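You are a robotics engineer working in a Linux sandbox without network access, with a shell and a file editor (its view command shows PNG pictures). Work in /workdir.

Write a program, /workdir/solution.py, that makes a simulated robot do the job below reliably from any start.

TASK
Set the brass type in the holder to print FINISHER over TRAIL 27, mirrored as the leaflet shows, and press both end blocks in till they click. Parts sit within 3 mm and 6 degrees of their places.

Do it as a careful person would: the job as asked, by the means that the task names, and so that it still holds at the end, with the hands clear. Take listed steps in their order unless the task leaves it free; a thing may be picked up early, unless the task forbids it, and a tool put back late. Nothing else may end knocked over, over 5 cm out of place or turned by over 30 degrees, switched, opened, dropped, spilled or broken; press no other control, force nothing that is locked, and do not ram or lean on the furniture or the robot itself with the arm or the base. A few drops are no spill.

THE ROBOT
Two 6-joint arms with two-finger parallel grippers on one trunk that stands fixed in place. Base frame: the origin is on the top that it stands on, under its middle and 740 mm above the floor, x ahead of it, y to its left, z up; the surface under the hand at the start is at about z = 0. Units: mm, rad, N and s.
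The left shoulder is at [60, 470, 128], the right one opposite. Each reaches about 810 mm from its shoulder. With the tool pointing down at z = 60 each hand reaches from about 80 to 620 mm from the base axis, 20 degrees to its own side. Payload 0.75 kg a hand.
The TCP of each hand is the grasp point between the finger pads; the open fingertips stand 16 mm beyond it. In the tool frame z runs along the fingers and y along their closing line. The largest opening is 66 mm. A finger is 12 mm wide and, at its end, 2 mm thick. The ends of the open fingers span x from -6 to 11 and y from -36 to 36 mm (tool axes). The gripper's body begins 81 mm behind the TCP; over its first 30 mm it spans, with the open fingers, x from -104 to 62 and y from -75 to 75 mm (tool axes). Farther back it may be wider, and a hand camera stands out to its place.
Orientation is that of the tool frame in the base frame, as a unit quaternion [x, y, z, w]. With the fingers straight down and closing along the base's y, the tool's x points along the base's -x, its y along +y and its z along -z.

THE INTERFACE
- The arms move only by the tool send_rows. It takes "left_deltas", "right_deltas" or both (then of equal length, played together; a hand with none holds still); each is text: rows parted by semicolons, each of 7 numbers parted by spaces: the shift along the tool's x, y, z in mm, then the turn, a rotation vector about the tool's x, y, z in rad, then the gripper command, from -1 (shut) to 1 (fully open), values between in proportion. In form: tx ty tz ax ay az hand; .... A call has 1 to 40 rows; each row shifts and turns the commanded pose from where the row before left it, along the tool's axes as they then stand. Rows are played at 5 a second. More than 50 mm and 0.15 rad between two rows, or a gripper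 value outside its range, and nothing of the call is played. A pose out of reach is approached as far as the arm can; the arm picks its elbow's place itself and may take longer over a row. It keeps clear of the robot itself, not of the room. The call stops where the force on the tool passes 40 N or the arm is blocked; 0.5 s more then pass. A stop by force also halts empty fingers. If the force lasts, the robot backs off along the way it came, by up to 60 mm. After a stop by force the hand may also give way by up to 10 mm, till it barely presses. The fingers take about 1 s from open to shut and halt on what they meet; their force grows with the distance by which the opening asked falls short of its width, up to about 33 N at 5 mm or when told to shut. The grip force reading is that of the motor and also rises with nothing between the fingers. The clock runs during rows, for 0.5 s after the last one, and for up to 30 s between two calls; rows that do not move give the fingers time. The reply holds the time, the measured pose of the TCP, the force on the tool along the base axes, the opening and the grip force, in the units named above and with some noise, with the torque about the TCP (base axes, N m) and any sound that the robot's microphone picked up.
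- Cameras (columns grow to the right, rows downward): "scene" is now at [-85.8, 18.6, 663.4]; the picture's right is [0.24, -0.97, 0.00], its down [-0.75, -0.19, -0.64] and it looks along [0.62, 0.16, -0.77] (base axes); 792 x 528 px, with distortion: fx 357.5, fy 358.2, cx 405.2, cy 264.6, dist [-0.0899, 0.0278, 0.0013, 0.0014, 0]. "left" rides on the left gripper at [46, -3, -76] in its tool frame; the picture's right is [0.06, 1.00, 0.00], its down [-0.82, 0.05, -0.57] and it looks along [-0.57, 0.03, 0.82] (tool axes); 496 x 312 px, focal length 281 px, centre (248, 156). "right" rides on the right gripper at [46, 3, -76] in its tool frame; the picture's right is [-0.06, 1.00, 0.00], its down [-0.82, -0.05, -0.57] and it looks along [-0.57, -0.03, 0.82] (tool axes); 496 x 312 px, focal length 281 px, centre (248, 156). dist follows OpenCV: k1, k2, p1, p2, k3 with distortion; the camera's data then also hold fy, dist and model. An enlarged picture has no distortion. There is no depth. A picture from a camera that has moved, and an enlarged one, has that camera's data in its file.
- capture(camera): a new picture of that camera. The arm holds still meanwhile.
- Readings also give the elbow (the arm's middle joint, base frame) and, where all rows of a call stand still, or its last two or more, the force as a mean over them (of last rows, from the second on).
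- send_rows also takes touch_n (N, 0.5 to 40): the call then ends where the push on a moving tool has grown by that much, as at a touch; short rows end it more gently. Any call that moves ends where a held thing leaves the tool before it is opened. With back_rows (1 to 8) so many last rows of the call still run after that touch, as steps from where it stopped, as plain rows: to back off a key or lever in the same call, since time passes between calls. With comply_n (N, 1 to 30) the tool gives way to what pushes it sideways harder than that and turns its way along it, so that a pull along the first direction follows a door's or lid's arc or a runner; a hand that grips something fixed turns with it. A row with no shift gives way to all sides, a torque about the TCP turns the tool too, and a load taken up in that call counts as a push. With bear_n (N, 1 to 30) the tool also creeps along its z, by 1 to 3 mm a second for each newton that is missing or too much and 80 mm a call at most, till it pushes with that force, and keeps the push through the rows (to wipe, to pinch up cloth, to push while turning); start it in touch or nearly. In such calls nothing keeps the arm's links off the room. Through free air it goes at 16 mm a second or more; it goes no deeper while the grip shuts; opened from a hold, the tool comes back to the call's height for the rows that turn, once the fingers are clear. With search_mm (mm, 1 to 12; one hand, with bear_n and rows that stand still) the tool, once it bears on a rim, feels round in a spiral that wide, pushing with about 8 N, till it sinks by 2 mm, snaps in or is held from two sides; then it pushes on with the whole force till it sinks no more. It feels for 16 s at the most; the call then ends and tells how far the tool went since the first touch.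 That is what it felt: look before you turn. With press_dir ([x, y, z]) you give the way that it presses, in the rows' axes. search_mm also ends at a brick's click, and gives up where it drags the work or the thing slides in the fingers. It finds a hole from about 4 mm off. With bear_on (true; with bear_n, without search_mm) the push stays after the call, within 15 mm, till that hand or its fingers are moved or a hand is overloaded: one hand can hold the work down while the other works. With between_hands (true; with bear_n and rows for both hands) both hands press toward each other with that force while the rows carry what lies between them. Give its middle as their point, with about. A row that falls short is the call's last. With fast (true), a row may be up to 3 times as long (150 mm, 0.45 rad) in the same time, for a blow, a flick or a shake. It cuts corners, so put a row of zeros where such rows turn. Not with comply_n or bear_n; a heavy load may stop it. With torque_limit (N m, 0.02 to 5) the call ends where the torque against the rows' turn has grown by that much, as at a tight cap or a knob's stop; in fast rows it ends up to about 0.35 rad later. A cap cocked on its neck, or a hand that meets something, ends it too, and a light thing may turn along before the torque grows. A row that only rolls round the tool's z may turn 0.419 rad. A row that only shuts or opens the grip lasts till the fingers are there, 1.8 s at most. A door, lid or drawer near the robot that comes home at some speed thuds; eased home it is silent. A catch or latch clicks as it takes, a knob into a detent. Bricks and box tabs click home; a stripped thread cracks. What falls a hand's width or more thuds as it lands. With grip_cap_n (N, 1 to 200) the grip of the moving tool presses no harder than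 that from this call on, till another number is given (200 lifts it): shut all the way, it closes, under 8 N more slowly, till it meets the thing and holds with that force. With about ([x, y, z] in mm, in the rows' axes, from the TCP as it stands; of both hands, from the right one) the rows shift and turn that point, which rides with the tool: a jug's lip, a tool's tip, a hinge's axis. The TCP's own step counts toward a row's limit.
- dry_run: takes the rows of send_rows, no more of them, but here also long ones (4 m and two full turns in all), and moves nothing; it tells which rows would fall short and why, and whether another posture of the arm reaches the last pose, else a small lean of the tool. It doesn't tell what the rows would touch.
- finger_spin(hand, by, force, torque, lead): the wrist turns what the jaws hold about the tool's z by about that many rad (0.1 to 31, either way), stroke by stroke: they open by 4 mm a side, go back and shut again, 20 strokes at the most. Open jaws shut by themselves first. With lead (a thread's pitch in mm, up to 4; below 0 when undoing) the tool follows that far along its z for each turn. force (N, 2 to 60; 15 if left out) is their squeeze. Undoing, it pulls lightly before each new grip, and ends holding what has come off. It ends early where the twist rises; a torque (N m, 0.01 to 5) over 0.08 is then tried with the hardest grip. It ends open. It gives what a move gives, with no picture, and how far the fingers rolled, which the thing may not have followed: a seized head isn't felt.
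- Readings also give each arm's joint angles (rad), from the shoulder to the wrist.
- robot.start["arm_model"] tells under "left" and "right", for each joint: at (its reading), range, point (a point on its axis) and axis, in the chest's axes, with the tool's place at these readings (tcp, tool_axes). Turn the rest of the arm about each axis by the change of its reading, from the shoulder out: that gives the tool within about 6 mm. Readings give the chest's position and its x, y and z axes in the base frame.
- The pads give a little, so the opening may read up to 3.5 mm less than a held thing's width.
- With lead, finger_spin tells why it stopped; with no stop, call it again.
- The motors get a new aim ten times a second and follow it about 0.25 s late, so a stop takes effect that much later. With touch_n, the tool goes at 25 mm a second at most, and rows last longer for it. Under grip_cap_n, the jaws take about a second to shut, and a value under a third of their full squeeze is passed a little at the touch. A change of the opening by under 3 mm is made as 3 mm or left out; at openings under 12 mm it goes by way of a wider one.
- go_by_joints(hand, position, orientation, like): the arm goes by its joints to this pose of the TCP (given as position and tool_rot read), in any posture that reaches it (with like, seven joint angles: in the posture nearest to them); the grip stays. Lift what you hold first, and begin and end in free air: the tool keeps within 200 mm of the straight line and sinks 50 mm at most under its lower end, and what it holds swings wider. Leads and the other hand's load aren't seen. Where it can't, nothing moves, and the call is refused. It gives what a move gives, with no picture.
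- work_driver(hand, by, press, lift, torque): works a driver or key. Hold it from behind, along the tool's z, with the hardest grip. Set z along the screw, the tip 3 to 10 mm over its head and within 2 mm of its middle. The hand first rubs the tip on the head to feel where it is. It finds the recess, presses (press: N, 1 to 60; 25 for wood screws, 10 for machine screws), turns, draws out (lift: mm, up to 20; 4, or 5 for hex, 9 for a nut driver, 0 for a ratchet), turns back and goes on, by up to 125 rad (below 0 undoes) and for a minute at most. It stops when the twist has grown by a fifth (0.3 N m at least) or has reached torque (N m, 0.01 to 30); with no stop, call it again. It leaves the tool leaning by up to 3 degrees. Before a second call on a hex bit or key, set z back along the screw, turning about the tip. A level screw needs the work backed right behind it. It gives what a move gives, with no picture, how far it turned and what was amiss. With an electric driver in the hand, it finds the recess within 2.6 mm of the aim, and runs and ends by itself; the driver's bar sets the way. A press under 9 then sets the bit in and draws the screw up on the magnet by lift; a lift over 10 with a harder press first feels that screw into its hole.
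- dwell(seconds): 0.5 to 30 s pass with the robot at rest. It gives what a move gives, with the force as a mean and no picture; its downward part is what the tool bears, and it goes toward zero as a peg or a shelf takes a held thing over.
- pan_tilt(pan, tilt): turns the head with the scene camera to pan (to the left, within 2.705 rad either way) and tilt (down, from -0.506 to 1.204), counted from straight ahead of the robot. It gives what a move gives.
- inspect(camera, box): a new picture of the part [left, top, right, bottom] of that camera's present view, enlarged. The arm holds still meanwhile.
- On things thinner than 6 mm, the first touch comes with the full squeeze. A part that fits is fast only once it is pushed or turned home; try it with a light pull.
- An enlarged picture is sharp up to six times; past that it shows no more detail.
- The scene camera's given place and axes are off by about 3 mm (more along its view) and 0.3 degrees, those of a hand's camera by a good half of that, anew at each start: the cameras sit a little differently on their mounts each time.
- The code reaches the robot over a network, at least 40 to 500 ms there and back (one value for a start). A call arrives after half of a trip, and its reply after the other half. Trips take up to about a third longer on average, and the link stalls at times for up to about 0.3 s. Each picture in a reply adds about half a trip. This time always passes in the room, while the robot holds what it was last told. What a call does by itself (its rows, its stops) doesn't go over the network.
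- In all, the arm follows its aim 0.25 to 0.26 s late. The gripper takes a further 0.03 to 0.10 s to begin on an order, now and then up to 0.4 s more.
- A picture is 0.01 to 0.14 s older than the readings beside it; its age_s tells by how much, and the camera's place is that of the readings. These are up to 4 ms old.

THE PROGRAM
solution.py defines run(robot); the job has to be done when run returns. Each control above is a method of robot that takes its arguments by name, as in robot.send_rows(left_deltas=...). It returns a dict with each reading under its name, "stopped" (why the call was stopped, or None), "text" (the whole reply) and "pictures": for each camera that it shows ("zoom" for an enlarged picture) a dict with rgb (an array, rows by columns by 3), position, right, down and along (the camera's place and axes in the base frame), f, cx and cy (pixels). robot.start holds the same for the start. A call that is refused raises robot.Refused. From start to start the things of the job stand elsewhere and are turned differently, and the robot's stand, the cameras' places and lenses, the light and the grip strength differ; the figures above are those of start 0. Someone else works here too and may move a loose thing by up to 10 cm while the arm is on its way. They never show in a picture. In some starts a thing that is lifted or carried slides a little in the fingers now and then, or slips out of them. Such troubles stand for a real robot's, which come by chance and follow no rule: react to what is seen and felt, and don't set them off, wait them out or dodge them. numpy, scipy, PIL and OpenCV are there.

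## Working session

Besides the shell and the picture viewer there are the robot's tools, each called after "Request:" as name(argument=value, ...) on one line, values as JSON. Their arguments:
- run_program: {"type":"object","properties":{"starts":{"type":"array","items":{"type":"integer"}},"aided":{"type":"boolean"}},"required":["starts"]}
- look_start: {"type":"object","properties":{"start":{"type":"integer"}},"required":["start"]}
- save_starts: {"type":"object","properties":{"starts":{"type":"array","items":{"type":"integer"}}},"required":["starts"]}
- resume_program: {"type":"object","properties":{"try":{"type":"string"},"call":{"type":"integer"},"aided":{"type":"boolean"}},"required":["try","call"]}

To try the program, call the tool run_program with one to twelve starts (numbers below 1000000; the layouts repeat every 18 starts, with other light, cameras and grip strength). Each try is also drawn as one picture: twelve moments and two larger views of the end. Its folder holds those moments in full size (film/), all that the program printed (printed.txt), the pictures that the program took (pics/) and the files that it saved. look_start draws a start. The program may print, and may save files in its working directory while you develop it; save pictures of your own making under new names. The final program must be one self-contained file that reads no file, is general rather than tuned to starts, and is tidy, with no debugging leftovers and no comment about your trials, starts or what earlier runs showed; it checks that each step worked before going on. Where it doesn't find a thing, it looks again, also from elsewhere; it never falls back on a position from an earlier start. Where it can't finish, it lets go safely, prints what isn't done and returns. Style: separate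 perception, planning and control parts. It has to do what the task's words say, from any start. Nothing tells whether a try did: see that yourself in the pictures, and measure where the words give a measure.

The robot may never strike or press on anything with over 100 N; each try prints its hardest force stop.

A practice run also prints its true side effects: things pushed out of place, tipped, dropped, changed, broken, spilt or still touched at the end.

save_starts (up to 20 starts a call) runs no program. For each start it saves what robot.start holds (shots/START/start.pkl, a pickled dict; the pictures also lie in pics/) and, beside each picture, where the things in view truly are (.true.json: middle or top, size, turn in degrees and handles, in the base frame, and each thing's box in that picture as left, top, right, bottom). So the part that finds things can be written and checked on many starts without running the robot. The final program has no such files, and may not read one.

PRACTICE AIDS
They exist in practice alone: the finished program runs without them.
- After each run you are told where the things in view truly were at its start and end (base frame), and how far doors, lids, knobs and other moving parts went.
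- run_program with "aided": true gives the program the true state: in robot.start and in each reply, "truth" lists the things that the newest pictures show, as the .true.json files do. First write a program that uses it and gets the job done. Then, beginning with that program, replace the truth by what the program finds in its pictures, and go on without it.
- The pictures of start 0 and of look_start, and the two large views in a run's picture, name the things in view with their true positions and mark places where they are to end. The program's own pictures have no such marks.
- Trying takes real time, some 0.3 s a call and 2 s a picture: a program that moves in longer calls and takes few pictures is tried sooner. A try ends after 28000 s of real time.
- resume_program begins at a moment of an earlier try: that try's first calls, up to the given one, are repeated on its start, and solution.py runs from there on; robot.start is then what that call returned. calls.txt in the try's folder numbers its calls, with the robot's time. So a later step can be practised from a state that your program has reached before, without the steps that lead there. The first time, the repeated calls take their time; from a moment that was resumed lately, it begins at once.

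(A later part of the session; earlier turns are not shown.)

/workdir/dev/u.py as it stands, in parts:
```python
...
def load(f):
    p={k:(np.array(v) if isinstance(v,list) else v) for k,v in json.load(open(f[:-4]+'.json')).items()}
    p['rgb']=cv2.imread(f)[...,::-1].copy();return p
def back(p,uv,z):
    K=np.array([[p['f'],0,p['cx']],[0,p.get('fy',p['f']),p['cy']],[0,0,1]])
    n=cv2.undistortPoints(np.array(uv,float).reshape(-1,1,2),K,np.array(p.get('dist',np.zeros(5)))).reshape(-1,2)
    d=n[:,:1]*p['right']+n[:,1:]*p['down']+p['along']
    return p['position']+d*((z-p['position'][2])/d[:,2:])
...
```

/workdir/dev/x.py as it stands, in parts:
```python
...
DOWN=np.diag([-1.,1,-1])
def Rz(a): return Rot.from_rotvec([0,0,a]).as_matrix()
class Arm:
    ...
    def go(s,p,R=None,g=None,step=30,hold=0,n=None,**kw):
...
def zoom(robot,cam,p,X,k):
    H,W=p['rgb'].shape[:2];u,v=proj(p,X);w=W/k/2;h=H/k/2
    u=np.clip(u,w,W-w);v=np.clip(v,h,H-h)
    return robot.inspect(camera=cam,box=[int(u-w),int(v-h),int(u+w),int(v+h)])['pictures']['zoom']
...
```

View /tmp/a.png

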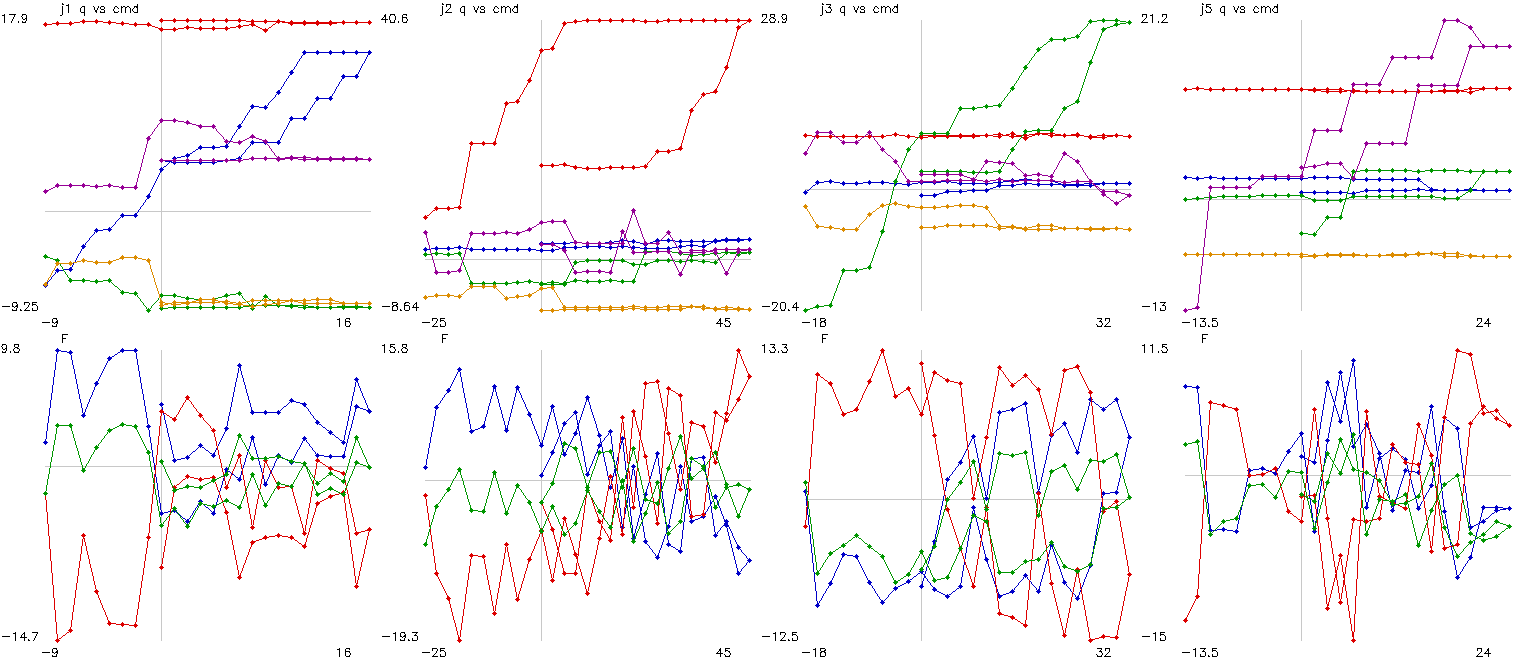

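```bash
cd /workdir/dev; python3 -c "
from u import *
import pickle
np.set_printoptions(precision=1)
L=pickle.load(open(f'../runs/007_start2/log.pkl','rb'))
L[:,11:]*=10
print(L[L[:,0]==0][:,1:])
"
```

```text
[[  0.    4.7  17.9  -9.1  -8.9   4.7   8.7   5.2  -8.6   0.4  -1.3  -2.2   0.4]
 [  1.    4.6  17.8  -9.   -8.6   4.8   8.6   0.5  -1.8  -2.1  -2.8  -3.4   0.5]
 [  2.    4.6  17.8  -9.   -8.6   4.8   8.6   0.7  -0.9  -1.7  -0.9  -2.2  -0.4]
 [  3.    4.6  17.8  -9.   -8.6   4.8   8.6   1.7  -1.1  -1.8  -1.1  -2.   -0.3]
 [  4.    4.6  17.8  -9.   -8.6   4.8   8.6   0.9  -1.   -1.2  -1.1  -1.9  -0.4]
 [  5.    4.7  17.8  -9.   -8.5   4.7   5.7   3.2  -3.9  -0.7  -0.5  -2.1   0.1]
 [  6.    4.9  17.8  -9.   -8.7   4.7   5.2   8.5  -9.4   2.6   1.   -0.8   0.2]
 [  7.    6.4  17.7  -8.8  -8.4   4.9   5.4   4.5  -6.5   0.6   0.1  -1.4  -0.2]
 [  8.    6.4  17.7  -8.8  -8.4   4.9   5.4   4.5  -6.    0.6   0.1  -1.7   0. ]
 [  9.    6.4  17.7  -8.8  -8.4   4.9   5.4   4.5  -5.9   0.8   0.1  -1.7  -0.5]
 [ 10.    8.6  17.6  -8.8  -8.3   5.    5.3   5.5  -6.    0.4  -0.1  -1.2  -0.4]
 [ 11.    8.6  17.6  -8.8  -8.3   5.    5.3   5.2  -6.8   0.2  -0.1  -1.2  -0.4]
 [ 12.   10.6  17.5  -9.   -8.3   4.9   5.4   3.7  -3.2  -1.5  -2.6  -2.9  -0.5]
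 [ 13.   10.6  17.5  -9.   -8.3   4.9   5.4   2.8  -2.6  -0.6  -2.2  -2.7  -0.7]
 [ 14.   12.6  17.6  -8.9  -8.7   4.9   3.4   2.   -2.2  -1.3  -2.5  -3.4   0.5]
 [ 15.   12.6  17.6  -8.9  -8.7   4.9   3.4   7.3 -10.2   2.4   0.8  -0.6   0.2]
 [ 16.   14.8  17.7  -9.   -8.6   4.8   3.3   4.6  -5.4  -0.1   0.   -1.3  -0.1]
 [ 15.   14.8  17.7  -9.   -8.6   4.8   3.3   5.   -5.7   0.3   0.   -1.6  -0.1]
 [ 14.   14.8  17.7  -9.   -8.6   4.8   3.3   0.8  -0.6  -2.4  -1.2  -2.1  -0.1]
 [ 13.   14.8  17.7  -9.   -8.6   4.8   3.3   0.8  -0.2  -1.9  -1.1  -2.3  -0.3]
 [ 12.   14.8  17.7  -9.   -8.6   4.8   3.3   0.9   0.5  -2.4  -1.2  -2.4   0. ]
 [ 11.   14.8  17.7  -9.   -8.6   4.8   3.3   2.3  -5.7   0.2  -0.3  -1.4  -0.1]
 [ 10.   12.9  17.6  -8.9  -8.3   4.9   1.8   0.3  -1.7  -1.7  -0.8  -1.9  -0.2]
 [  9.   11.1  17.7  -8.9  -8.7   4.9   0.7   0.9  -1.8  -1.5  -0.8  -2.5   0.1]
 [  8.    9.7  16.9  -8.   -8.8   6.5  -1.2  -1.6   0.5  -3.3  -2.6  -3.5   0.2]
 [  7.    9.8  17.4  -9.1  -8.9   6.9   0.4   2.4  -5.2  -0.7   0.   -1.6  -0.4]
 [  6.    7.9  17.2  -7.7  -8.8   6.5   0.6  -1.1   0.9  -3.5  -2.5  -3.1  -0.7]
 [  5.    6.   17.   -7.9  -8.6   6.5   0.8  -0.3  -1.8  -2.9  -2.8  -2.8  -0.8]
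 [  4.    6.   17.1  -8.2  -8.3   7.9   0.8  -4.    3.   -3.4  -2.9  -3.5  -0.8]
 [  3.    6.   17.1  -8.2  -8.3   7.9   0.8  -3.    4.3  -3.2  -2.6  -3.2  -0.2]
 [  2.    5.2  17.1  -8.1  -8.6   8.3   0.6  -4.7   5.8  -5.1  -2.4  -3.3  -0.1]
 [  1.    4.9  17.   -7.9  -8.7   8.5   0.6  -3.8   3.9  -3.6  -2.   -3.2  -0.1]
 [  0.    3.9  17.   -7.9  -8.5   8.5   0.4  -4.    4.6  -5.   -2.4  -3.2   0.2]
 [ -1.    1.4  17.5  -9.3  -4.6   6.8   0.6   3.3  -6.    1.1   3.8   1.7  -0.2]
 [ -2.   -0.5  17.4  -7.7  -4.4   2.2   0.5   9.8 -13.5   3.3   3.6   1.4  -0.5]
 [ -3.   -0.5  17.5  -7.6  -4.4   2.2   0.5   9.8 -13.4   3.5   3.8   1.3  -0.2]
 [ -4.   -1.7  17.6  -6.5  -4.8   2.4   0.5   9.1 -13.3   3.    3.8   1.4  -0.1]
 [ -5.   -1.9  17.7  -6.6  -4.8   2.3   0.5   7.  -10.6   1.6   1.8   0.   -0.5]
 [ -6.   -3.3  17.7  -6.5  -4.6   2.4   0.5   4.3  -5.9  -0.4   1.2  -0.1  -0.4]
 [ -7.   -5.4  17.6  -6.5  -4.9   2.4   0.1   9.6 -13.9   3.4   3.3   0.7   0.2]
 [ -8.   -5.5  17.5  -4.6  -4.9   2.4   0.    9.8 -14.7   3.4   3.8   1.2   0.3]
 [ -9.   -6.9  17.4  -4.3  -6.9   1.8   3.4   2.   -2.3  -2.3  -3.2  -1.1  -0.4]]
```

```bash
cd /workdir/dev; python3 -c "
from u import *
import pickle
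for s in range(18):
    d=pickle.load(open(f'../shots/{s}/start.pkl','rb'))
    o=[]
    for c in ('left','right'):
        p=d['pictures'][c];R=np.array(d['arm_model'][c]['tool_axes']).T
        o+=[R.T@(p['position']-d[c+'_position']),R.T@p['along'],p['f'],p['cx'],p['rgb'].shape[1],p.get('dist','')]
    print(s,*o,d['pictures']['scene']['rgb'].shape[1],d['pictures']['scene'].get('model'))
"
```

```text
0 [ 48.72  -2.15 -76.16] [-0.57  0.03  0.82] 281.0 248.0 496  [ 45.78   2.31 -75.99] [-0.57 -0.04  0.82] 281.0 248.0 496  792 radial
1 [ 49.04  -2.04 -76.13] [-0.57  0.03  0.82] 281.0 248.0 496  [ 45.88   2.35 -76.05] [-0.57 -0.03  0.82] 281.0 248.0 496  792 radial
2 [ 48.89  -2.   -76.18] [-0.57  0.03  0.82] 281.0 248.0 496  [ 45.9    2.55 -76.25] [-0.57 -0.03  0.82] 281.0 248.0 496  792 radial
3 [ 48.94  -2.01 -75.87] [-0.57  0.04  0.82] 281.0 248.0 496  [ 45.93   2.25 -76.06] [-0.57 -0.03  0.82] 281.0 248.0 496  792 radial
4 [ 48.69  -1.7  -76.14] [-0.57  0.04  0.82] 281.0 248.0 496  [ 46.11   2.57 -76.4 ] [-0.57 -0.03  0.82] 281.0 248.0 496  792 radial
5 [ 49.1   -2.13 -75.78] [-0.57  0.03  0.82] 281.0 248.0 496  [ 45.86   2.53 -76.06] [-0.57 -0.03  0.82] 281.0 248.0 496  792 radial
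6 [ 48.84  -1.8  -75.97] [-0.57  0.03  0.82] 281.0 248.0 496  [ 45.74   2.57 -76.3 ] [-0.57 -0.03  0.82] 281.0 248.0 496  792 radial
7 [ 48.94  -2.08 -75.88] [-0.57  0.03  0.82] 281.0 248.0 496  [ 45.9    2.33 -76.21] [-0.57 -0.03  0.82] 281.0 248.0 496  792 radial
8 [ 48.78  -1.96 -75.8 ] [-0.57  0.03  0.82] 281.0 248.0 496  [ 45.91   2.56 -76.06] [-0.57 -0.03  0.82] 281.0 248.0 496  792 radial
9 [ 48.92  -1.66 -76.25] [-0.57  0.03  0.82] 281.0 248.0 496  [ 46.1    2.32 -76.36] [-0.57 -0.03  0.82] 281.0 248.0 496  792 radial
10 [ 49.09  -1.7  -76.1 ] [-0.57  0.04  0.82] 281.0 248.0 496  [ 45.76   2.55 -76.27] [-0.57 -0.03  0.82] 281.0 248.0 496  792 radial
11 [ 48.82  -1.98 -76.05] [-0.57  0.04  0.82] 281.0 248.0 496  [ 45.79   2.3  -76.39] [-0.57 -0.03  0.82] 281.0 248.0 496  792 radial
12 [ 48.86  -2.11 -76.02] [-0.57  0.03  0.82] 281.0 248.0 496  [ 46.05   2.5  -76.26] [-0.57 -0.04  0.82] 281.0 248.0 496  792 radial
13 [ 48.7   -2.19 -75.99] [-0.58  0.03  0.82] 281.0 248.0 496  [ 45.54   2.32 -76.24] [-0.58 -0.03  0.82] 281.0 248.0 496  792 radial
14 [ 49.21  -1.86 -75.98] [-0.57  0.04  0.82] 281.0 248.0 496  [ 45.95   2.14 -76.16] [-0.57 -0.03  0.82] 281.0 248.0 496  792 radial
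15 [ 49.    -1.98 -76.09] [-0.57  0.04  0.82] 281.0 248.0 496  [ 46.07   2.71 -76.1 ] [-0.57 -0.03  0.82] 281.0 248.0 496  792 radial
16 [ 48.97  -1.93 -76.15] [-0.57  0.03  0.82] 281.0 248.0 496  [ 45.78   2.38 -76.49] [-0.57 -0.03  0.82] 281.0 248.0 496  792 radial
17 [ 48.9   -1.74 -75.93] [-0.57  0.03  0.82] 281.0 248.0 496  [ 45.98   2.3  -76.37] [-0.57 -0.03  0.82] 281.0 248.0 496  792 radial
```

```bash
cd /workdir; cat > solution.py <<'E'
import sys; sys.path.insert(0,'/workdir/dev')
from x import *
from u import back
import cv2
def run(robot):
    rng=np.random.default_rng(int(robot.start['left_position'][0]))
    A={s:Arm(robot,s) for s in ('left','right')};log=dict(start=robot.start,hand=[],scene=[])
    T=robot.start['truth'];T=T['things'] if isinstance(T,dict) else T
    A['left'].go([300,540,220]);A['right'].go([320,-470,220])
    p=robot.capture(camera='scene')['pictures']['scene'];log['wide']=p
    rgb=p['rgb'].astype(float)
    red=(rgb[...,0]>2*rgb[...,1])&(rgb[...,0]>2*rgb[...,2])&(rgb[...,0]>90)&(rgb[...,1]<1.5*rgb[...,2]+10)
    n,l,st,c=cv2.connectedComponentsWithStats(red.astype(np.uint8))
    R=[back(p,c[i],27)[0] for i in range(1,n) if 12<st[i,4]<150]
    H=np.mean([r for r in R if r[0]<450 and abs(r[1])<200],0)+[0,74,0];log['holder']=H
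    blue=(rgb[...,2]>1.4*rgb[...,0])&(rgb[...,2]>1.2*rgb[...,1])&(rgb[...,2]>60)
    n,l,st,c=cv2.connectedComponentsWithStats(blue.astype(np.uint8))
    B=[back(p,c[i],16)[0] for i in range(1,n) if 25<st[i,4]<300]
    B=[r for r in B if 60<r[0]<H[0]+170 and abs(r[1])<600];log['blocks']=B
    P=np.array([t['centre'] for t in T]);Y=np.radians([t['yaw'] for t in T]);L=P[:,1]>H[1]
    tr={'left':(P[L].mean(0),Y[L][0]),'right':(P[~L].mean(0),Y[~L][0])}
    for X in (H,tr['left'][0],tr['right'][0]): log['scene'].append(zoom(robot,'scene',p,X,4))
    for X in B: log['scene'].append(zoom(robot,'scene',p,X,8))
    def shot(s,tag):
        z=robot.inspect(camera=s,box=[0,0,496,312])['pictures']['zoom'];r=dict(A[s].r);r.pop('truth',0);log['hand'].append((s,tag,r,z))
    for s,sg in (('right',np.pi),('left',0)):
        a=A[s];c,y=tr[s]
        for i in range(16):
            R=Rot.from_rotvec(rng.normal(0,.04,3)).as_matrix()@Rz(y+sg)@DOWN
            a.go([*(c[:2]+rng.uniform(-45,45,2)),130 if i==0 else rng.uniform(70,100)],R,g=1 if i<12 else .1);shot(s,'tray')
        a.go([*a.cp[:2],200],g=1)
        if s=='right':
            a.go([150,-200,130],DOWN)
            for g in (1,.6,.2,-.1,-.4,-.6,-1): a.go(a.cp,g=g);shot(s,'finger')
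            a.go([320,-470,220],DOWN,g=1)
    for i in range(20):
        R=Rot.from_rotvec(rng.normal(0,.03,3)).as_matrix()@Rz(-np.pi/2)@DOWN
        a.go([H[0]+rng.choice([-27,27]),H[1]+(30 if i==0 else rng.uniform(-65,65)),150 if i==0 else rng.uniform(65,100)],R,g=1 if i<12 else -.4);shot('left','holder')
    for X in B:
        a.go([*a.cp[:2],120],g=1)
        if X[0]>H[0]: continue
        for y in (-np.pi/2,-np.pi/4,0):
            a.go([X[0],X[1],70],Rz(y)@DOWN);shot('left','block');log['scene'].append(zoom(robot,'left',log['hand'][-1][3],X,2.5))
    a.go([150,200,130],DOWN)
    for g in (1,.6,.2,-.1,-.4,-.6,-1): a.go(a.cp,g=g);shot(s,'finger')
    pickle.dump(log,open('log.pkl','wb'))
E
```

```text
(no output)
```

Request:
run_program(starts=[2,6,8,13,16], aided=true)

```text
start 2: the program ran to its end; ended at 133 s after 156 calls; force stops 0; side effects: none; picture: runs/008_start2/film.png
truly, at the start (base frame, mm): letter f type middle [456.0, -57.0, 18.0], turned -108.0 degrees; letter i type middle [255.0, 392.0, 18.0], turned -55.0 degrees; letter n type middle [240.0, 326.0, 18.0], turned -55.0 degrees; letter i type middle [395.0, -85.0, 18.0], turned -108.0 degrees; letter s type middle [491.0, -115.0, 18.0], turned -108.0 degrees; letter h type middle [322.0, 384.0, 18.0], turned -55.0 degrees; letter e type middle [429.0, -143.0, 18.0], turned -108.0 degrees; letter r type middle [307.0, 318.0, 18.0], turned -55.0 degrees; letter t type middle [266.0, 289.0, 18.0], turned -55.0 degrees; letter r type middle [504.0, -72.0, 18.0], turned -108.0 degrees; letter a type middle [296.0, 420.0, 18.0], turned -55.0 degrees; letter i type middle [382.0, -128.0, 18.0], turned -108.0 degrees; letter l type middle [281.0, 355.0, 18.0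], turned -55.0 degrees; blank space type middle [443.0, -100.0, 17.0], turned -108.0 degrees; figure two type middle [348.0, 347.0, 18.0], turned -55.0 degrees; figure seven type middle [409.0, -42.0, 18.0], turned -108.0 degrees
truly, at the end (base frame, mm): letter f type middle [456.0, -57.0, 18.0], turned -108.0 degrees; letter i type middle [251.0, 362.0, 18.0], turned -53.0 degrees; letter n type middle [240.0, 326.0, 18.0], turned -55.0 degrees; letter i type middle [395.0, -85.0, 18.0], turned -108.0 degrees; letter s type middle [491.0, -115.0, 18.0], turned -108.0 degrees; letter h type middle [322.0, 384.0, 18.0], turned -55.0 degrees; letter e type middle [429.0, -143.0, 18.0], turned -108.0 degrees; letter r type middle [504.0, -72.0, 18.0], turned -108.0 degrees; letter a type middle [296.0, 420.0, 18.0], turned -55.0 degrees; letter i type middle [382.0, -128.0, 18.0], turned -108.0 degrees; blank space type middle [443.0, -100.0, 17.0], turned -108.0 degrees; figure two type middle [348.0, 347.0, 18.0], turned -55.0 degrees; figure seven type middle [409.0, -42.0, 18.0], turned -108.0 degrees; end block middle [493.0, 200.0, 10.0], turned -125.0 degrees; end block middle [275.0, -26.0, 10.0], turned 30.0 degrees; figure five type middle [215.0, 363.0, 18.0], turned -55.0 degrees

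start 6: the program ran to its end; ended at 109 s after 165 calls; force stops 0; side effects: none; picture: runs/008_start6/film.png
truly, at the start (base frame, mm): letter f type middle [365.0, -34.0, 18.0], turned -82.0 degrees; letter i type middle [273.0, 452.0, 18.0], turned -91.0 degrees; letter n type middle [222.0, 408.0, 18.0], turned -91.0 degrees; letter i type middle [322.0, -86.0, 18.0], turned -82.0 degrees; letter s type middle [421.0, -72.0, 18.0], turned -82.0 degrees; letter h type middle [322.0, 406.0, 18.0], turned -91.0 degrees; letter e type middle [378.0, -124.0, 18.0], turned -82.0 degrees; letter r type middle [272.0, 362.0, 18.0], turned -91.0 degrees; letter t type middle [222.0, 363.0, 18.0], turned -91.0 degrees; letter r type middle [415.0, -28.0, 18.0], turned -82.0 degrees; letter a type middle [323.0, 451.0, 18.0], turned -91.0 degrees; letter i type middle [328.0, -131.0, 18.0], turned -82.0 degrees; letter l type middle [272.0, 407.0, 18.0], turned -91.0 degrees; blank space type middle [372.0, -79.0, 17.0], turned -82.0 degrees; figure two type middle [322.0, 361.0, 18.0], turned -91.0 degrees; figure seven type middle [316.0, -41.0, 18.0], turned -82.0 degrees
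truly, at the end (base frame, mm): letter f type middle [365.0, -34.0, 18.0], turned -82.0 degrees; letter i type middle [273.0, 452.0, 18.0], turned -91.0 degrees; letter n type middle [222.0, 408.0, 18.0], turned -91.0 degrees; letter i type middle [322.0, -86.0, 18.0], turned -82.0 degrees; letter s type middle [421.0, -72.0, 18.0], turned -82.0 degrees; letter h type middle [322.0, 406.0, 18.0], turned -91.0 degrees; letter e type middle [378.0, -124.0, 18.0], turned -82.0 degrees; letter r type middle [272.0, 362.0, 18.0], turned -91.0 degrees; letter t type middle [222.0, 363.0, 18.0], turned -91.0 degrees; letter r type middle [415.0, -28.0, 18.0], turned -82.0 degrees; letter a type middle [323.0, 451.0, 18.0], turned -91.0 degrees; letter i type middle [328.0, -131.0, 18.0], turned -82.0 degrees; letter l type middle [272.0, 407.0, 18.0], turned -91.0 degrees; blank space type middle [372.0, -79.0, 17.0], turned -82.0 degrees; figure two type middle [322.0, 361.0, 18.0], turned -91.0 degrees; figure seven type middle [316.0, -41.0, 18.0], turned -82.0 degrees

start 8: the program ran to its end; ended at 116 s after 165 calls; force stops 0; side effects: none; picture: runs/008_start8/film.png
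truly, at the start (base frame, mm): letter f type middle [282.0, -14.0, 18.0], turned -109.0 degrees; letter i type middle [289.0, 480.0, 18.0], turned -79.0 degrees; letter n type middle [249.0, 426.0, 18.0], turned -79.0 degrees; letter i type middle [220.0, -40.0, 18.0], turned -109.0 degrees; letter s type middle [315.0, -73.0, 18.0], turned -109.0 degrees; letter h type middle [347.0, 445.0, 18.0], turned -79.0 degrees; letter e type middle [253.0, -99.0, 18.0], turned -109.0 degrees; letter r type middle [306.0, 391.0, 18.0], turned -79.0 degrees; letter t type middle [257.0, 382.0, 18.0], turned -79.0 degrees; letter r type middle [330.0, -30.0, 18.0], turned -109.0 degrees; letter a type middle [338.0, 489.0, 18.0], turned -79.0 degrees; letter i type middle [206.0, -83.0, 18.0], turned -109.0 degrees; letter l type middle [298.0, 436.0, 18.0], turned -79.0 degrees; blank space type middle [268.0, -56.0, 17.0], turned -109.0 degrees; figure two type middle [355.0, 401.0, 18.0], turned -79.0 degrees; figure seven type middle [235.0, 2.0, 18.0], turned -109.0 degrees
truly, at the end (base frame, mm): letter f type middle [282.0, -14.0, 18.0], turned -109.0 degrees; letter i type middle [289.0, 480.0, 18.0], turned -79.0 degrees; letter n type middle [249.0, 426.0, 18.0], turned -79.0 degrees; letter i type middle [220.0, -40.0, 18.0], turned -109.0 degrees; letter s type middle [315.0, -73.0, 18.0], turned -109.0 degrees; letter h type middle [347.0, 445.0, 18.0], turned -79.0 degrees; letter e type middle [253.0, -99.0, 18.0], turned -109.0 degrees; letter r type middle [306.0, 391.0, 18.0], turned -79.0 degrees; letter t type middle [257.0, 382.0, 18.0], turned -79.0 degrees; letter r type middle [330.0, -30.0, 18.0], turned -109.0 degrees; letter a type middle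 [338.0, 489.0, 18.0], turned -79.0 degrees; letter i type middle [206.0, -83.0, 18.0], turned -109.0 degrees; letter l type middle [298.0, 436.0, 18.0], turned -79.0 degrees; blank space type middle [268.0, -56.0, 17.0], turned -109.0 degrees; figure two type middle [355.0, 401.0, 18.0], turned -79.0 degrees; figure seven type middle [235.0, 2.0, 18.0], turned -109.0 degrees

start 13: the program ran to its end; ended at 109 s after 165 calls; force stops 0; side effects: none; picture: runs/008_start13/film.png
truly, at the start (base frame, mm): letter f type middle [402.0, -61.0, 18.0], turned -92.0 degrees; letter i type middle [365.0, 457.0, 18.0], turned -62.0 degrees; letter n type middle [342.0, 393.0, 18.0], turned -62.0 degrees; letter i type middle [351.0, -104.0, 18.0], turned -92.0 degrees; letter s type middle [450.0, -108.0, 18.0], turned -92.0 degrees; letter h type middle [431.0, 441.0, 18.0], turned -62.0 degrees; letter e type middle [399.0, -151.0, 18.0], turned -92.0 degrees; letter r type middle [408.0, 377.0, 18.0], turned -62.0 degrees; letter t type middle [364.0, 354.0, 18.0], turned -62.0 degrees; letter r type middle [452.0, -63.0, 18.0], turned -92.0 degrees; letter a type middle [409.0, 480.0, 18.0], turned -62.0 degrees; letter i type middle [349.0, -149.0, 18.0], turned -92.0 degrees; letter l type middle [387.0, 417.0, 18.0], turned -62.0 degrees; blank space type middle [401.0, -106.0, 17.0], turned -92.0 degrees; figure two type middle [452.0, 401.0, 18.0], turned -62.0 degrees; figure seven type middle [352.0, -59.0, 18.0], turned -92.0 degrees
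truly, at the end (base frame, mm): letter f type middle [402.0, -61.0, 18.0], turned -92.0 degrees; letter i type middle [351.0, -104.0, 18.0], turned -92.0 degrees; letter s type middle [450.0, -108.0, 18.0], turned -92.0 degrees; letter h type middle [431.0, 441.0, 18.0], turned -62.0 degrees; letter e type middle [399.0, -151.0, 18.0], turned -92.0 degrees; letter r type middle [452.0, -63.0, 18.0], turned -92.0 degrees; letter a type middle [409.0, 480.0, 18.0], turned -62.0 degrees; letter i type middle [349.0, -149.0, 18.0], turned -92.0 degrees; blank space type middle [401.0, -106.0, 17.0], turned -92.0 degrees; figure two type middle [452.0, 401.0, 18.0], turned -62.0 degrees; figure seven type middle [352.0, -59.0, 18.0], turned -92.0 degrees; end block middle [208.0, -31.0, 10.0], turned -63.0 degrees; type tray middle [387.0, 417.0, 6.0], turned -62.0 degrees; letter p type middle [449.0, -153.0, 18.0], turned -92.0 degrees; type tray middle [401.0, -106.0, 6.0], turned -92.0 degrees; stamping foil roll middle [680.0, -380.0, 30.0], turned -77.0 degrees

start 16: the program ran to its end; ended at 118 s after 165 calls; force stops 0; side effects: none; picture: runs/008_start16/film.png
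truly, at the start (base frame, mm): letter f type middle [141.0, -179.0, 18.0], turned -110.0 degrees; letter i type middle [210.0, 292.0, 18.0], turned -85.0 degrees; letter n type middle [164.0, 243.0, 18.0], turned -85.0 degrees; letter i type middle [78.0, -204.0, 18.0], turned -110.0 degrees; letter s type middle [172.0, -238.0, 18.0], turned -110.0 degrees; letter h type middle [263.0, 251.0, 18.0], turned -85.0 degrees; letter e type middle [110.0, -263.0, 18.0], turned -110.0 degrees; letter r type middle [217.0, 202.0, 18.0], turned -85.0 degrees; letter t type middle [167.0, 198.0, 18.0], turned -85.0 degrees; letter r type middle [188.0, -196.0, 18.0], turned -110.0 degrees; letter a type middle [259.0, 296.0, 18.0], turned -85.0 degrees; letter i type middle [63.0, -246.0, 18.0], turned -110.0 degrees; letter l type middle [213.0, 247.0, 18.0], turned -85.0 degrees; blank space type middle [125.0, -221.0, 17.0], turned -110.0 degrees; figure two type middle [267.0, 206.0, 18.0], turned -85.0 degrees; figure seven type middle [94.0, -162.0, 18.0], turned -110.0 degrees
truly, at the end (base frame, mm): letter f type middle [141.0, -179.0, 18.0], turned -110.0 degrees; letter i type middle [210.0, 292.0, 18.0], turned -85.0 degrees; letter n type middle [164.0, 243.0, 18.0], turned -85.0 degrees; letter i type middle [78.0, -204.0, 18.0], turned -110.0 degrees; letter s type middle [172.0, -238.0, 18.0], turned -110.0 degrees; letter e type middle [110.0, -263.0, 18.0], turned -110.0 degrees; letter r type middle [217.0, 202.0, 18.0], turned -85.0 degrees; letter t type middle [167.0, 198.0, 18.0], turned -85.0 degrees; letter r type middle [188.0, -196.0, 18.0], turned -110.0 degrees; letter i type middle [63.0, -246.0, 18.0], turned -110.0 degrees; letter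 l type middle [213.0, 247.0, 18.0], turned -85.0 degrees; blank space type middle [125.0, -221.0, 17.0], turned -110.0 degrees; figure two type middle [267.0, 206.0, 18.0], turned -85.0 degrees; figure seven type middle [94.0, -162.0, 18.0], turned -110.0 degrees; end block middle [100.0, 38.0, 10.0], turned -7.0 degrees; end block middle [147.0, 23.0, 10.0], turned 79.0 degrees
```

```bash
cd /workdir/dev; python3 -c "
from u import *
import pickle
rows=[]
for s in (2,6,8,13,16):
    L=pickle.load(open(f'../runs/008_start{s}/log.pkl','rb'))
    h=L['hand']
    rows.append(np.hstack([h[3][3]['rgb'],h[23+14][3]['rgb'],L['scene'][-1]['rgb']]))
cv2.imwrite('/tmp/a.png',np.vstack(rows)[...,::-1])
"
```

```text
(no output)
```

View /tmp/a.png

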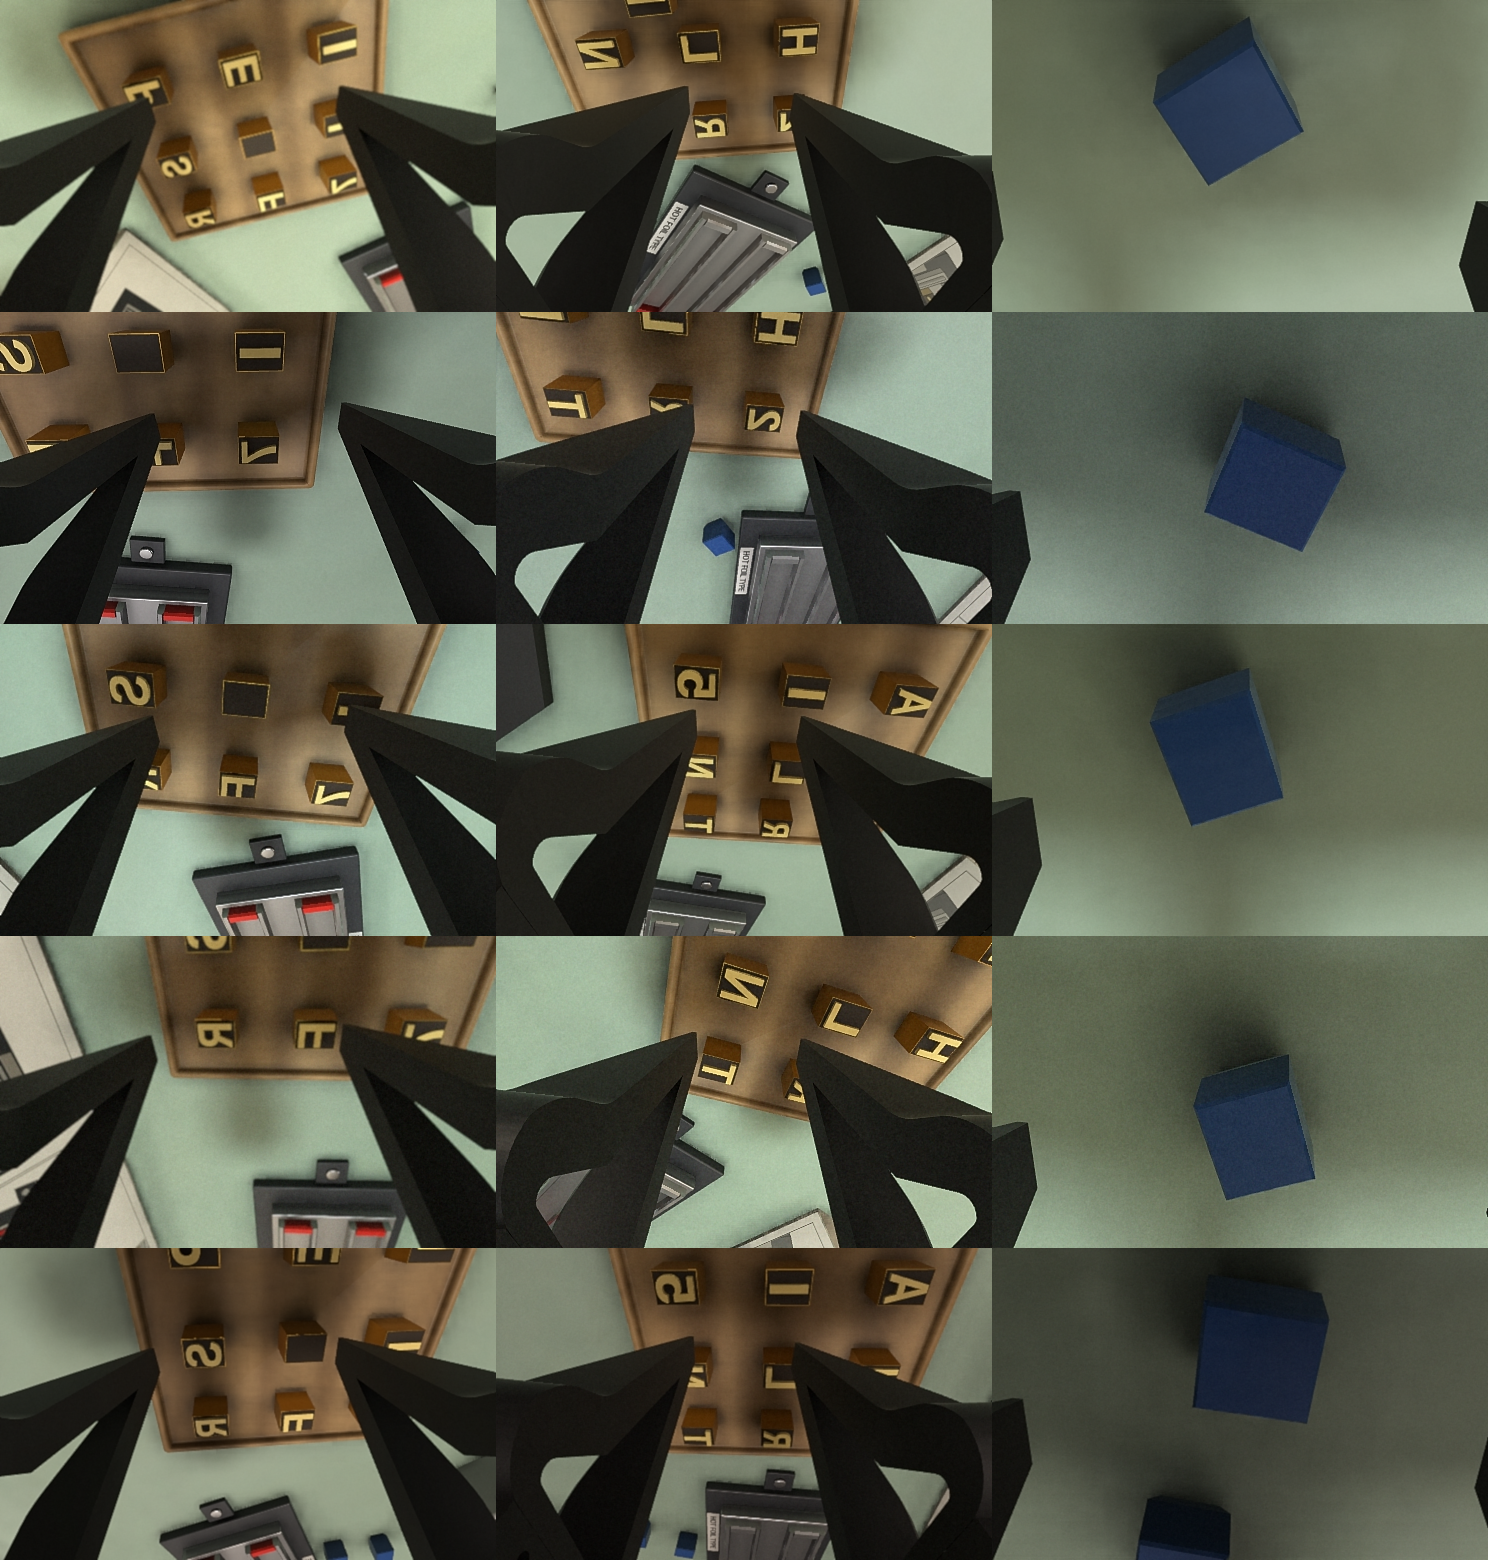

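View /tmp/a.png

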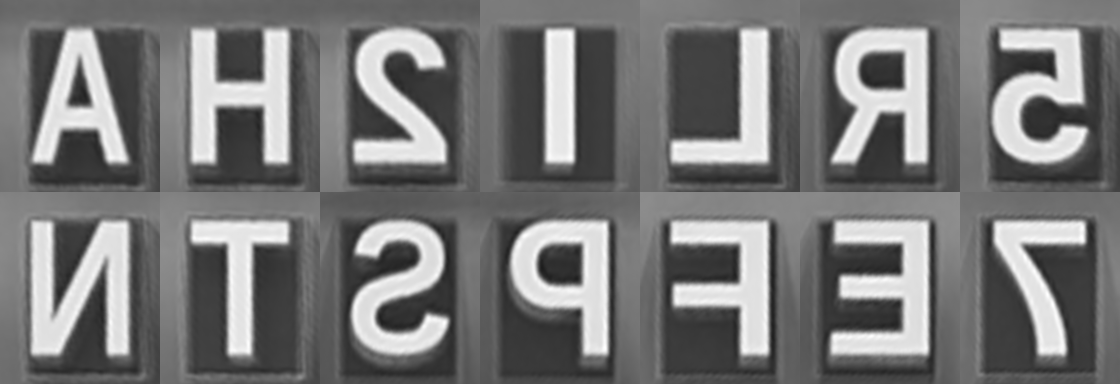

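```bash
cd /workdir/dev; python3 -c "
from u import *
import pickle
from scipy.optimize import least_squares
p=load('../runs/002_start0/pics/001_zoom.png')
b=back(p,[(121,407),(596,498)],2);print(b)
for z in (150,200,220,240,260): t=back(p,[(131,34),(675,104)],z);print(z,t.ravel(),np.linalg.norm(t[0]-t[1]),np.linalg.norm(b[0]-b[1]))
L=pickle.load(open(f'../runs/008_start8/log.pkl','rb'))
H=[h for h in L['hand'] if h[1]=='finger']
for s in ('left','right'):
    M=[]
    for h in L['hand']:
        if h[0]!=s: continue
        R=Rot.from_quat(h[2][s+'_tool_rot']).as_matrix();p=h[3]
        M.append(np.r_[R.T@(p['position']-h[2][s+'_position']),Rot.from_matrix(R.T@np.stack([p['right'],p['down'],p['along']],1)).as_rotvec()])
    print(s,np.mean(M,0).round(4).tolist(),np.std(M,0).round(4).tolist())
print([(h[0],h[2][h[0]+'_width']) for h in H],H[0][3]['f'],H[0][3]['cx'],H[0][3]['cy'])
g=lambda i:cv2.resize((255*(H[i][3]['rgb']/255.)**.6).astype(np.uint8),None,fx=1.5,fy=1.5,interpolation=cv2.INTER_CUBIC)
cv2.imwrite('/tmp/a.png',np.vstack([np.hstack([g(7),g(11)]),np.hstack([g(0),g(4)])])[...,::-1])
"
```

```text
[[528.46 427.05   2.  ]
 [523.5    2.41   2.  ]]
150 [901.51 546.18 150.   896.55  -2.01 150.  ] 548.2058954093625 424.6760865940767
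200 [805.36 494.8  200.   800.88   0.   200.  ] 494.8161510181117 424.6760865940767
220 [766.9  474.24 220.   762.61   0.8  220.  ] 473.4602532616114 424.6760865940767
240 [728.44 453.69 240.   724.34   1.61 240.  ] 452.10435550511113 424.6760865940767
260 [689.97 433.14 260.   686.07   2.41 260.  ] 430.7484577486108 424.6760865940767
left [48.8841, -1.9654, -75.9104, -0.4894, -0.4622, 1.4596] [0.4356, 0.381, 0.2832, 0.001, 0.0011, 0.0015]
right [45.8825, 2.3875, -76.2835, -0.4689, -0.4977, 1.5749] [0.3415, 0.2634, 0.2385, 0.0014, 0.0013, 0.0011]
[('right', 66.0), ('right', 53.0), ('right', 40.0), ('right', 30.0), ('right', 20.0), ('right', 13.0), ('right', 0.0), ('left', 66.0), ('left', 53.0), ('left', 40.0), ('left', 30.0), ('left', 20.0), ('left', 13.0), ('left', 0.0)] 281.0 248.0 156.0
```

View /tmp/a.png

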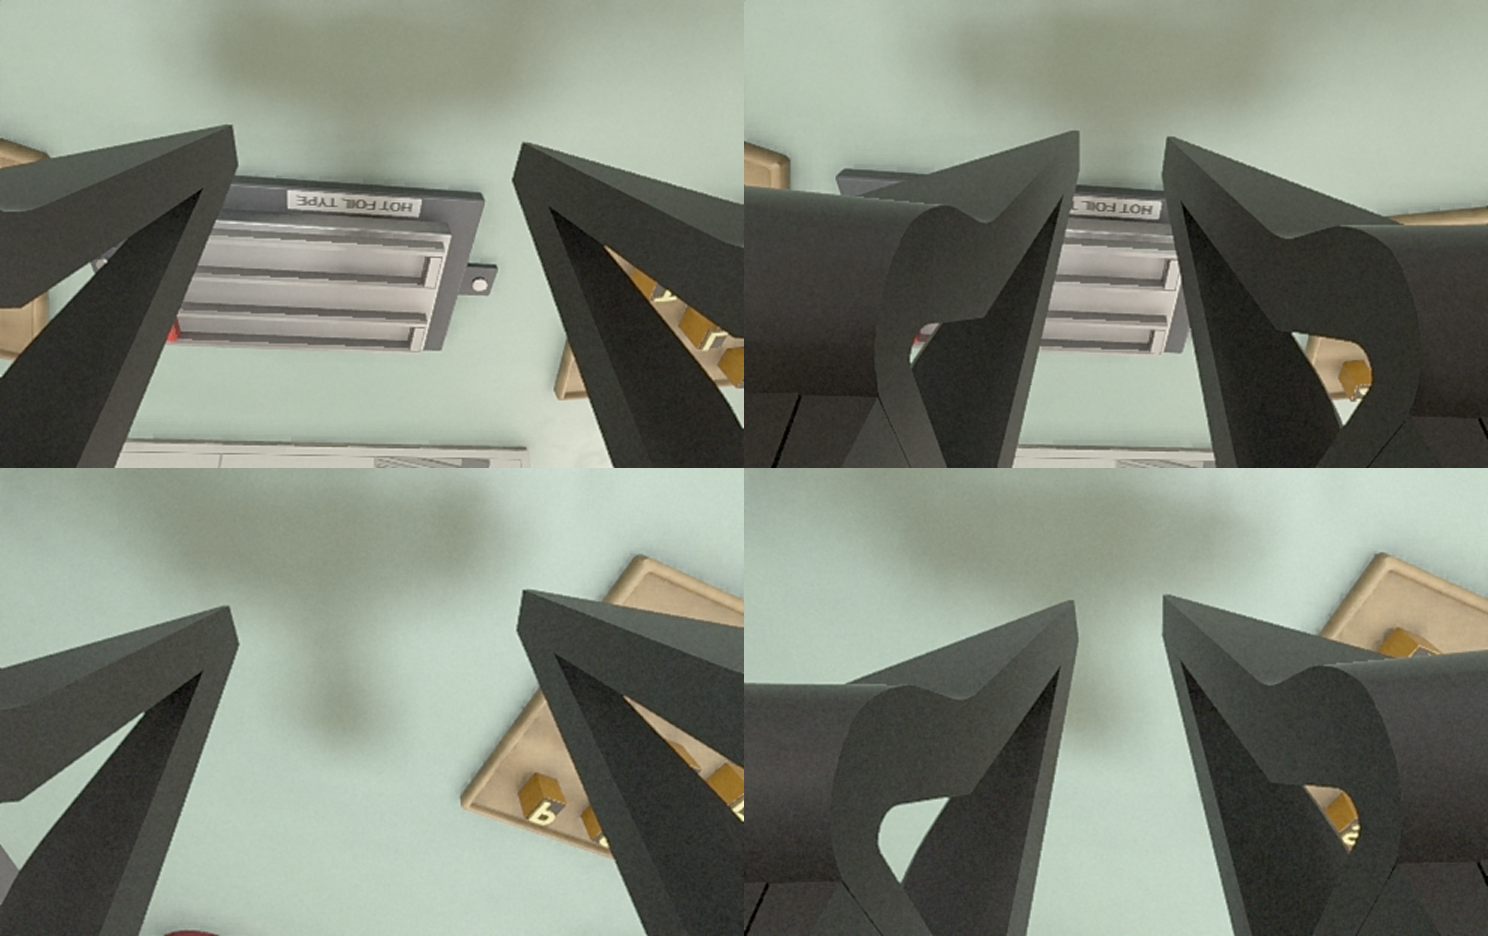

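```bash
cd /workdir/dev; cat > glyph2.py <<'E'
from u import *
import pickle,textwrap
avg=pickle.load(open('glyph_avg.pkl','rb'));ims=[]
for k in 'AEFHILNPRST257':
    a=cv2.resize(avg[k],None,fx=4,fy=4,interpolation=cv2.INTER_CUBIC)
    m=(a>.66).astype(np.uint8);C,h=cv2.findContours(m,cv2.RETR_CCOMP,cv2.CHAIN_APPROX_NONE)
    C=[c for c in C if cv2.contourArea(c)>3000 and c.min()>30];loops=[]
    al=np.vstack(C)[:,0];mid=(al.min(0)+al.max(0))/2
    for c in C:
        c=c[:,0].astype(float);p=cv2.approxPolyDP(c.astype(np.float32),7.5 if k in 'PRS257' else 14,True)[:,0]
        idx=[int(np.argmin(np.linalg.norm(c-q,axis=1))) for q in p];lines=[]
        for i,j in zip(idx,np.roll(idx,-1)):
            seg=np.roll(c,-i,0)[:(j-i)%len(c)]
            if len(seg)<22: continue
            n=min(14,len(seg)//6);seg=seg[n:-n];c0=seg.mean(0);nn=np.linalg.svd(seg-c0)[2][1];lines.append((nn,nn@c0,c[i]))
        V=[]
        for (n0,d0,_),(n1,d1,q) in zip(lines[-1:]+lines[:-1],lines):
            V.append(np.linalg.lstsq(np.vstack([n0,n1,.1*np.eye(2)]),np.r_[d0,d1,.1*q],rcond=None)[0])
        V=np.round((np.array(V)-mid)/32*[10,-10]).astype(int);loops.append(V)
    print('    "%s": "%s",'%(k,' / '.join(' '.join('%d,%d'%tuple(v) for v in V) for V in loops)),'#',[round(cv2.contourArea(V.astype(np.float32),True)/100) for V in loops])
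E
python3 glyph2.py
```

```text
    "A": "-16,84 -61,-83 -35,-84 -24,-41 23,-41 34,-83 60,-83 15,84 / 0,53 15,-8 15,-15 -18,-14", # [103, -12]
    "E": "61,84 -56,84 -57,56 30,56 29,15 -50,15 -50,-13 30,-13 29,-56 -60,-56 -62,-84 61,-84", # [125]
    "F": "-60,84 -61,56 26,56 26,5 -58,5 -58,-23 26,-23 26,-84 61,-84 61,84", # [107]
    "H": "-61,84 -61,-84 -30,-84 -31,-12 28,-13 31,-16 31,-84 61,-84 61,84 30,84 31,17 -31,17 -30,84", # [120]
    "I": "-18,84 -18,-84 18,-84 18,84", # [60]
    "L": "61,85 26,84 26,-56 -61,-56 -61,-84 61,-84", # [83]
    "N": "-61,84 -61,-84 -26,-83 34,40 34,-84 61,-83 61,84 27,84 -34,-41 -34,84", # [129]
    "P": "-36,78 -51,65 -59,46 -62,25 -56,2 -41,-16 -19,-25 29,-25 29,-83 61,-84 61,84 -12,84 / 30,56 29,3 -12,3 -27,14 -30,34 -23,50 -9,56", # [140, -29]
    "R": "-35,78 -52,59 -56,29 -49,1 -28,-15 -62,-84 -30,-83 -1,-22 2,-20 31,-20 32,-84 60,-83 59,84 -13,84 / 31,56 32,7 -11,7 -24,15 -28,35 -21,51 -10,56", # [148, -27]
    "S": "8,84 -17,83 -35,77 -48,66 -58,43 -29,39 -19,56 1,60 19,57 26,46 26,36 19,24 -38,7 -52,-5 -58,-18 -61,-37 -56,-60 -37,-77 -15,-83 12,-83 38,-76 52,-64 61,-45 59,-38 34,-33 24,-53 0,-58 -19,-55 -30,-46 -32,-31 -22,-18 34,-2 48,11 55,27 54,52 45,69 30,79", # [105]
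    "T": "-61,84 -61,55 -15,55 -15,-85 15,-84 15,56 61,55 61,83", # [76]
    "2": "-33,77 -47,65 -54,52 -54,22 -38,-4 4,-38 20,-56 -55,-56 -58,-61 -57,-83 -50,-84 58,-84 57,-60 50,-45 27,-20 -12,13 -23,33 -19,50 -5,57 14,54 25,34 54,36 56,42 50,59 36,74 15,83 -7,85", # [105]
    "5": "-50,84 -49,64 -48,58 19,58 22,20 -1,28 -23,27 -46,15 -58,-9 -60,-33 -54,-53 -43,-69 -22,-81 10,-85 36,-78 53,-61 60,-40 30,-37 14,-58 -6,-57 -17,-51 -24,-40 -25,-19 -18,-5 -5,1 9,0 24,-10 55,-9 49,83", # [113]
    "7": "-57,84 -57,58 -17,-12 -6,-47 -1,-84 34,-83 30,-51 23,-25 9,5 -25,56 57,56 57,84", # [80]
```

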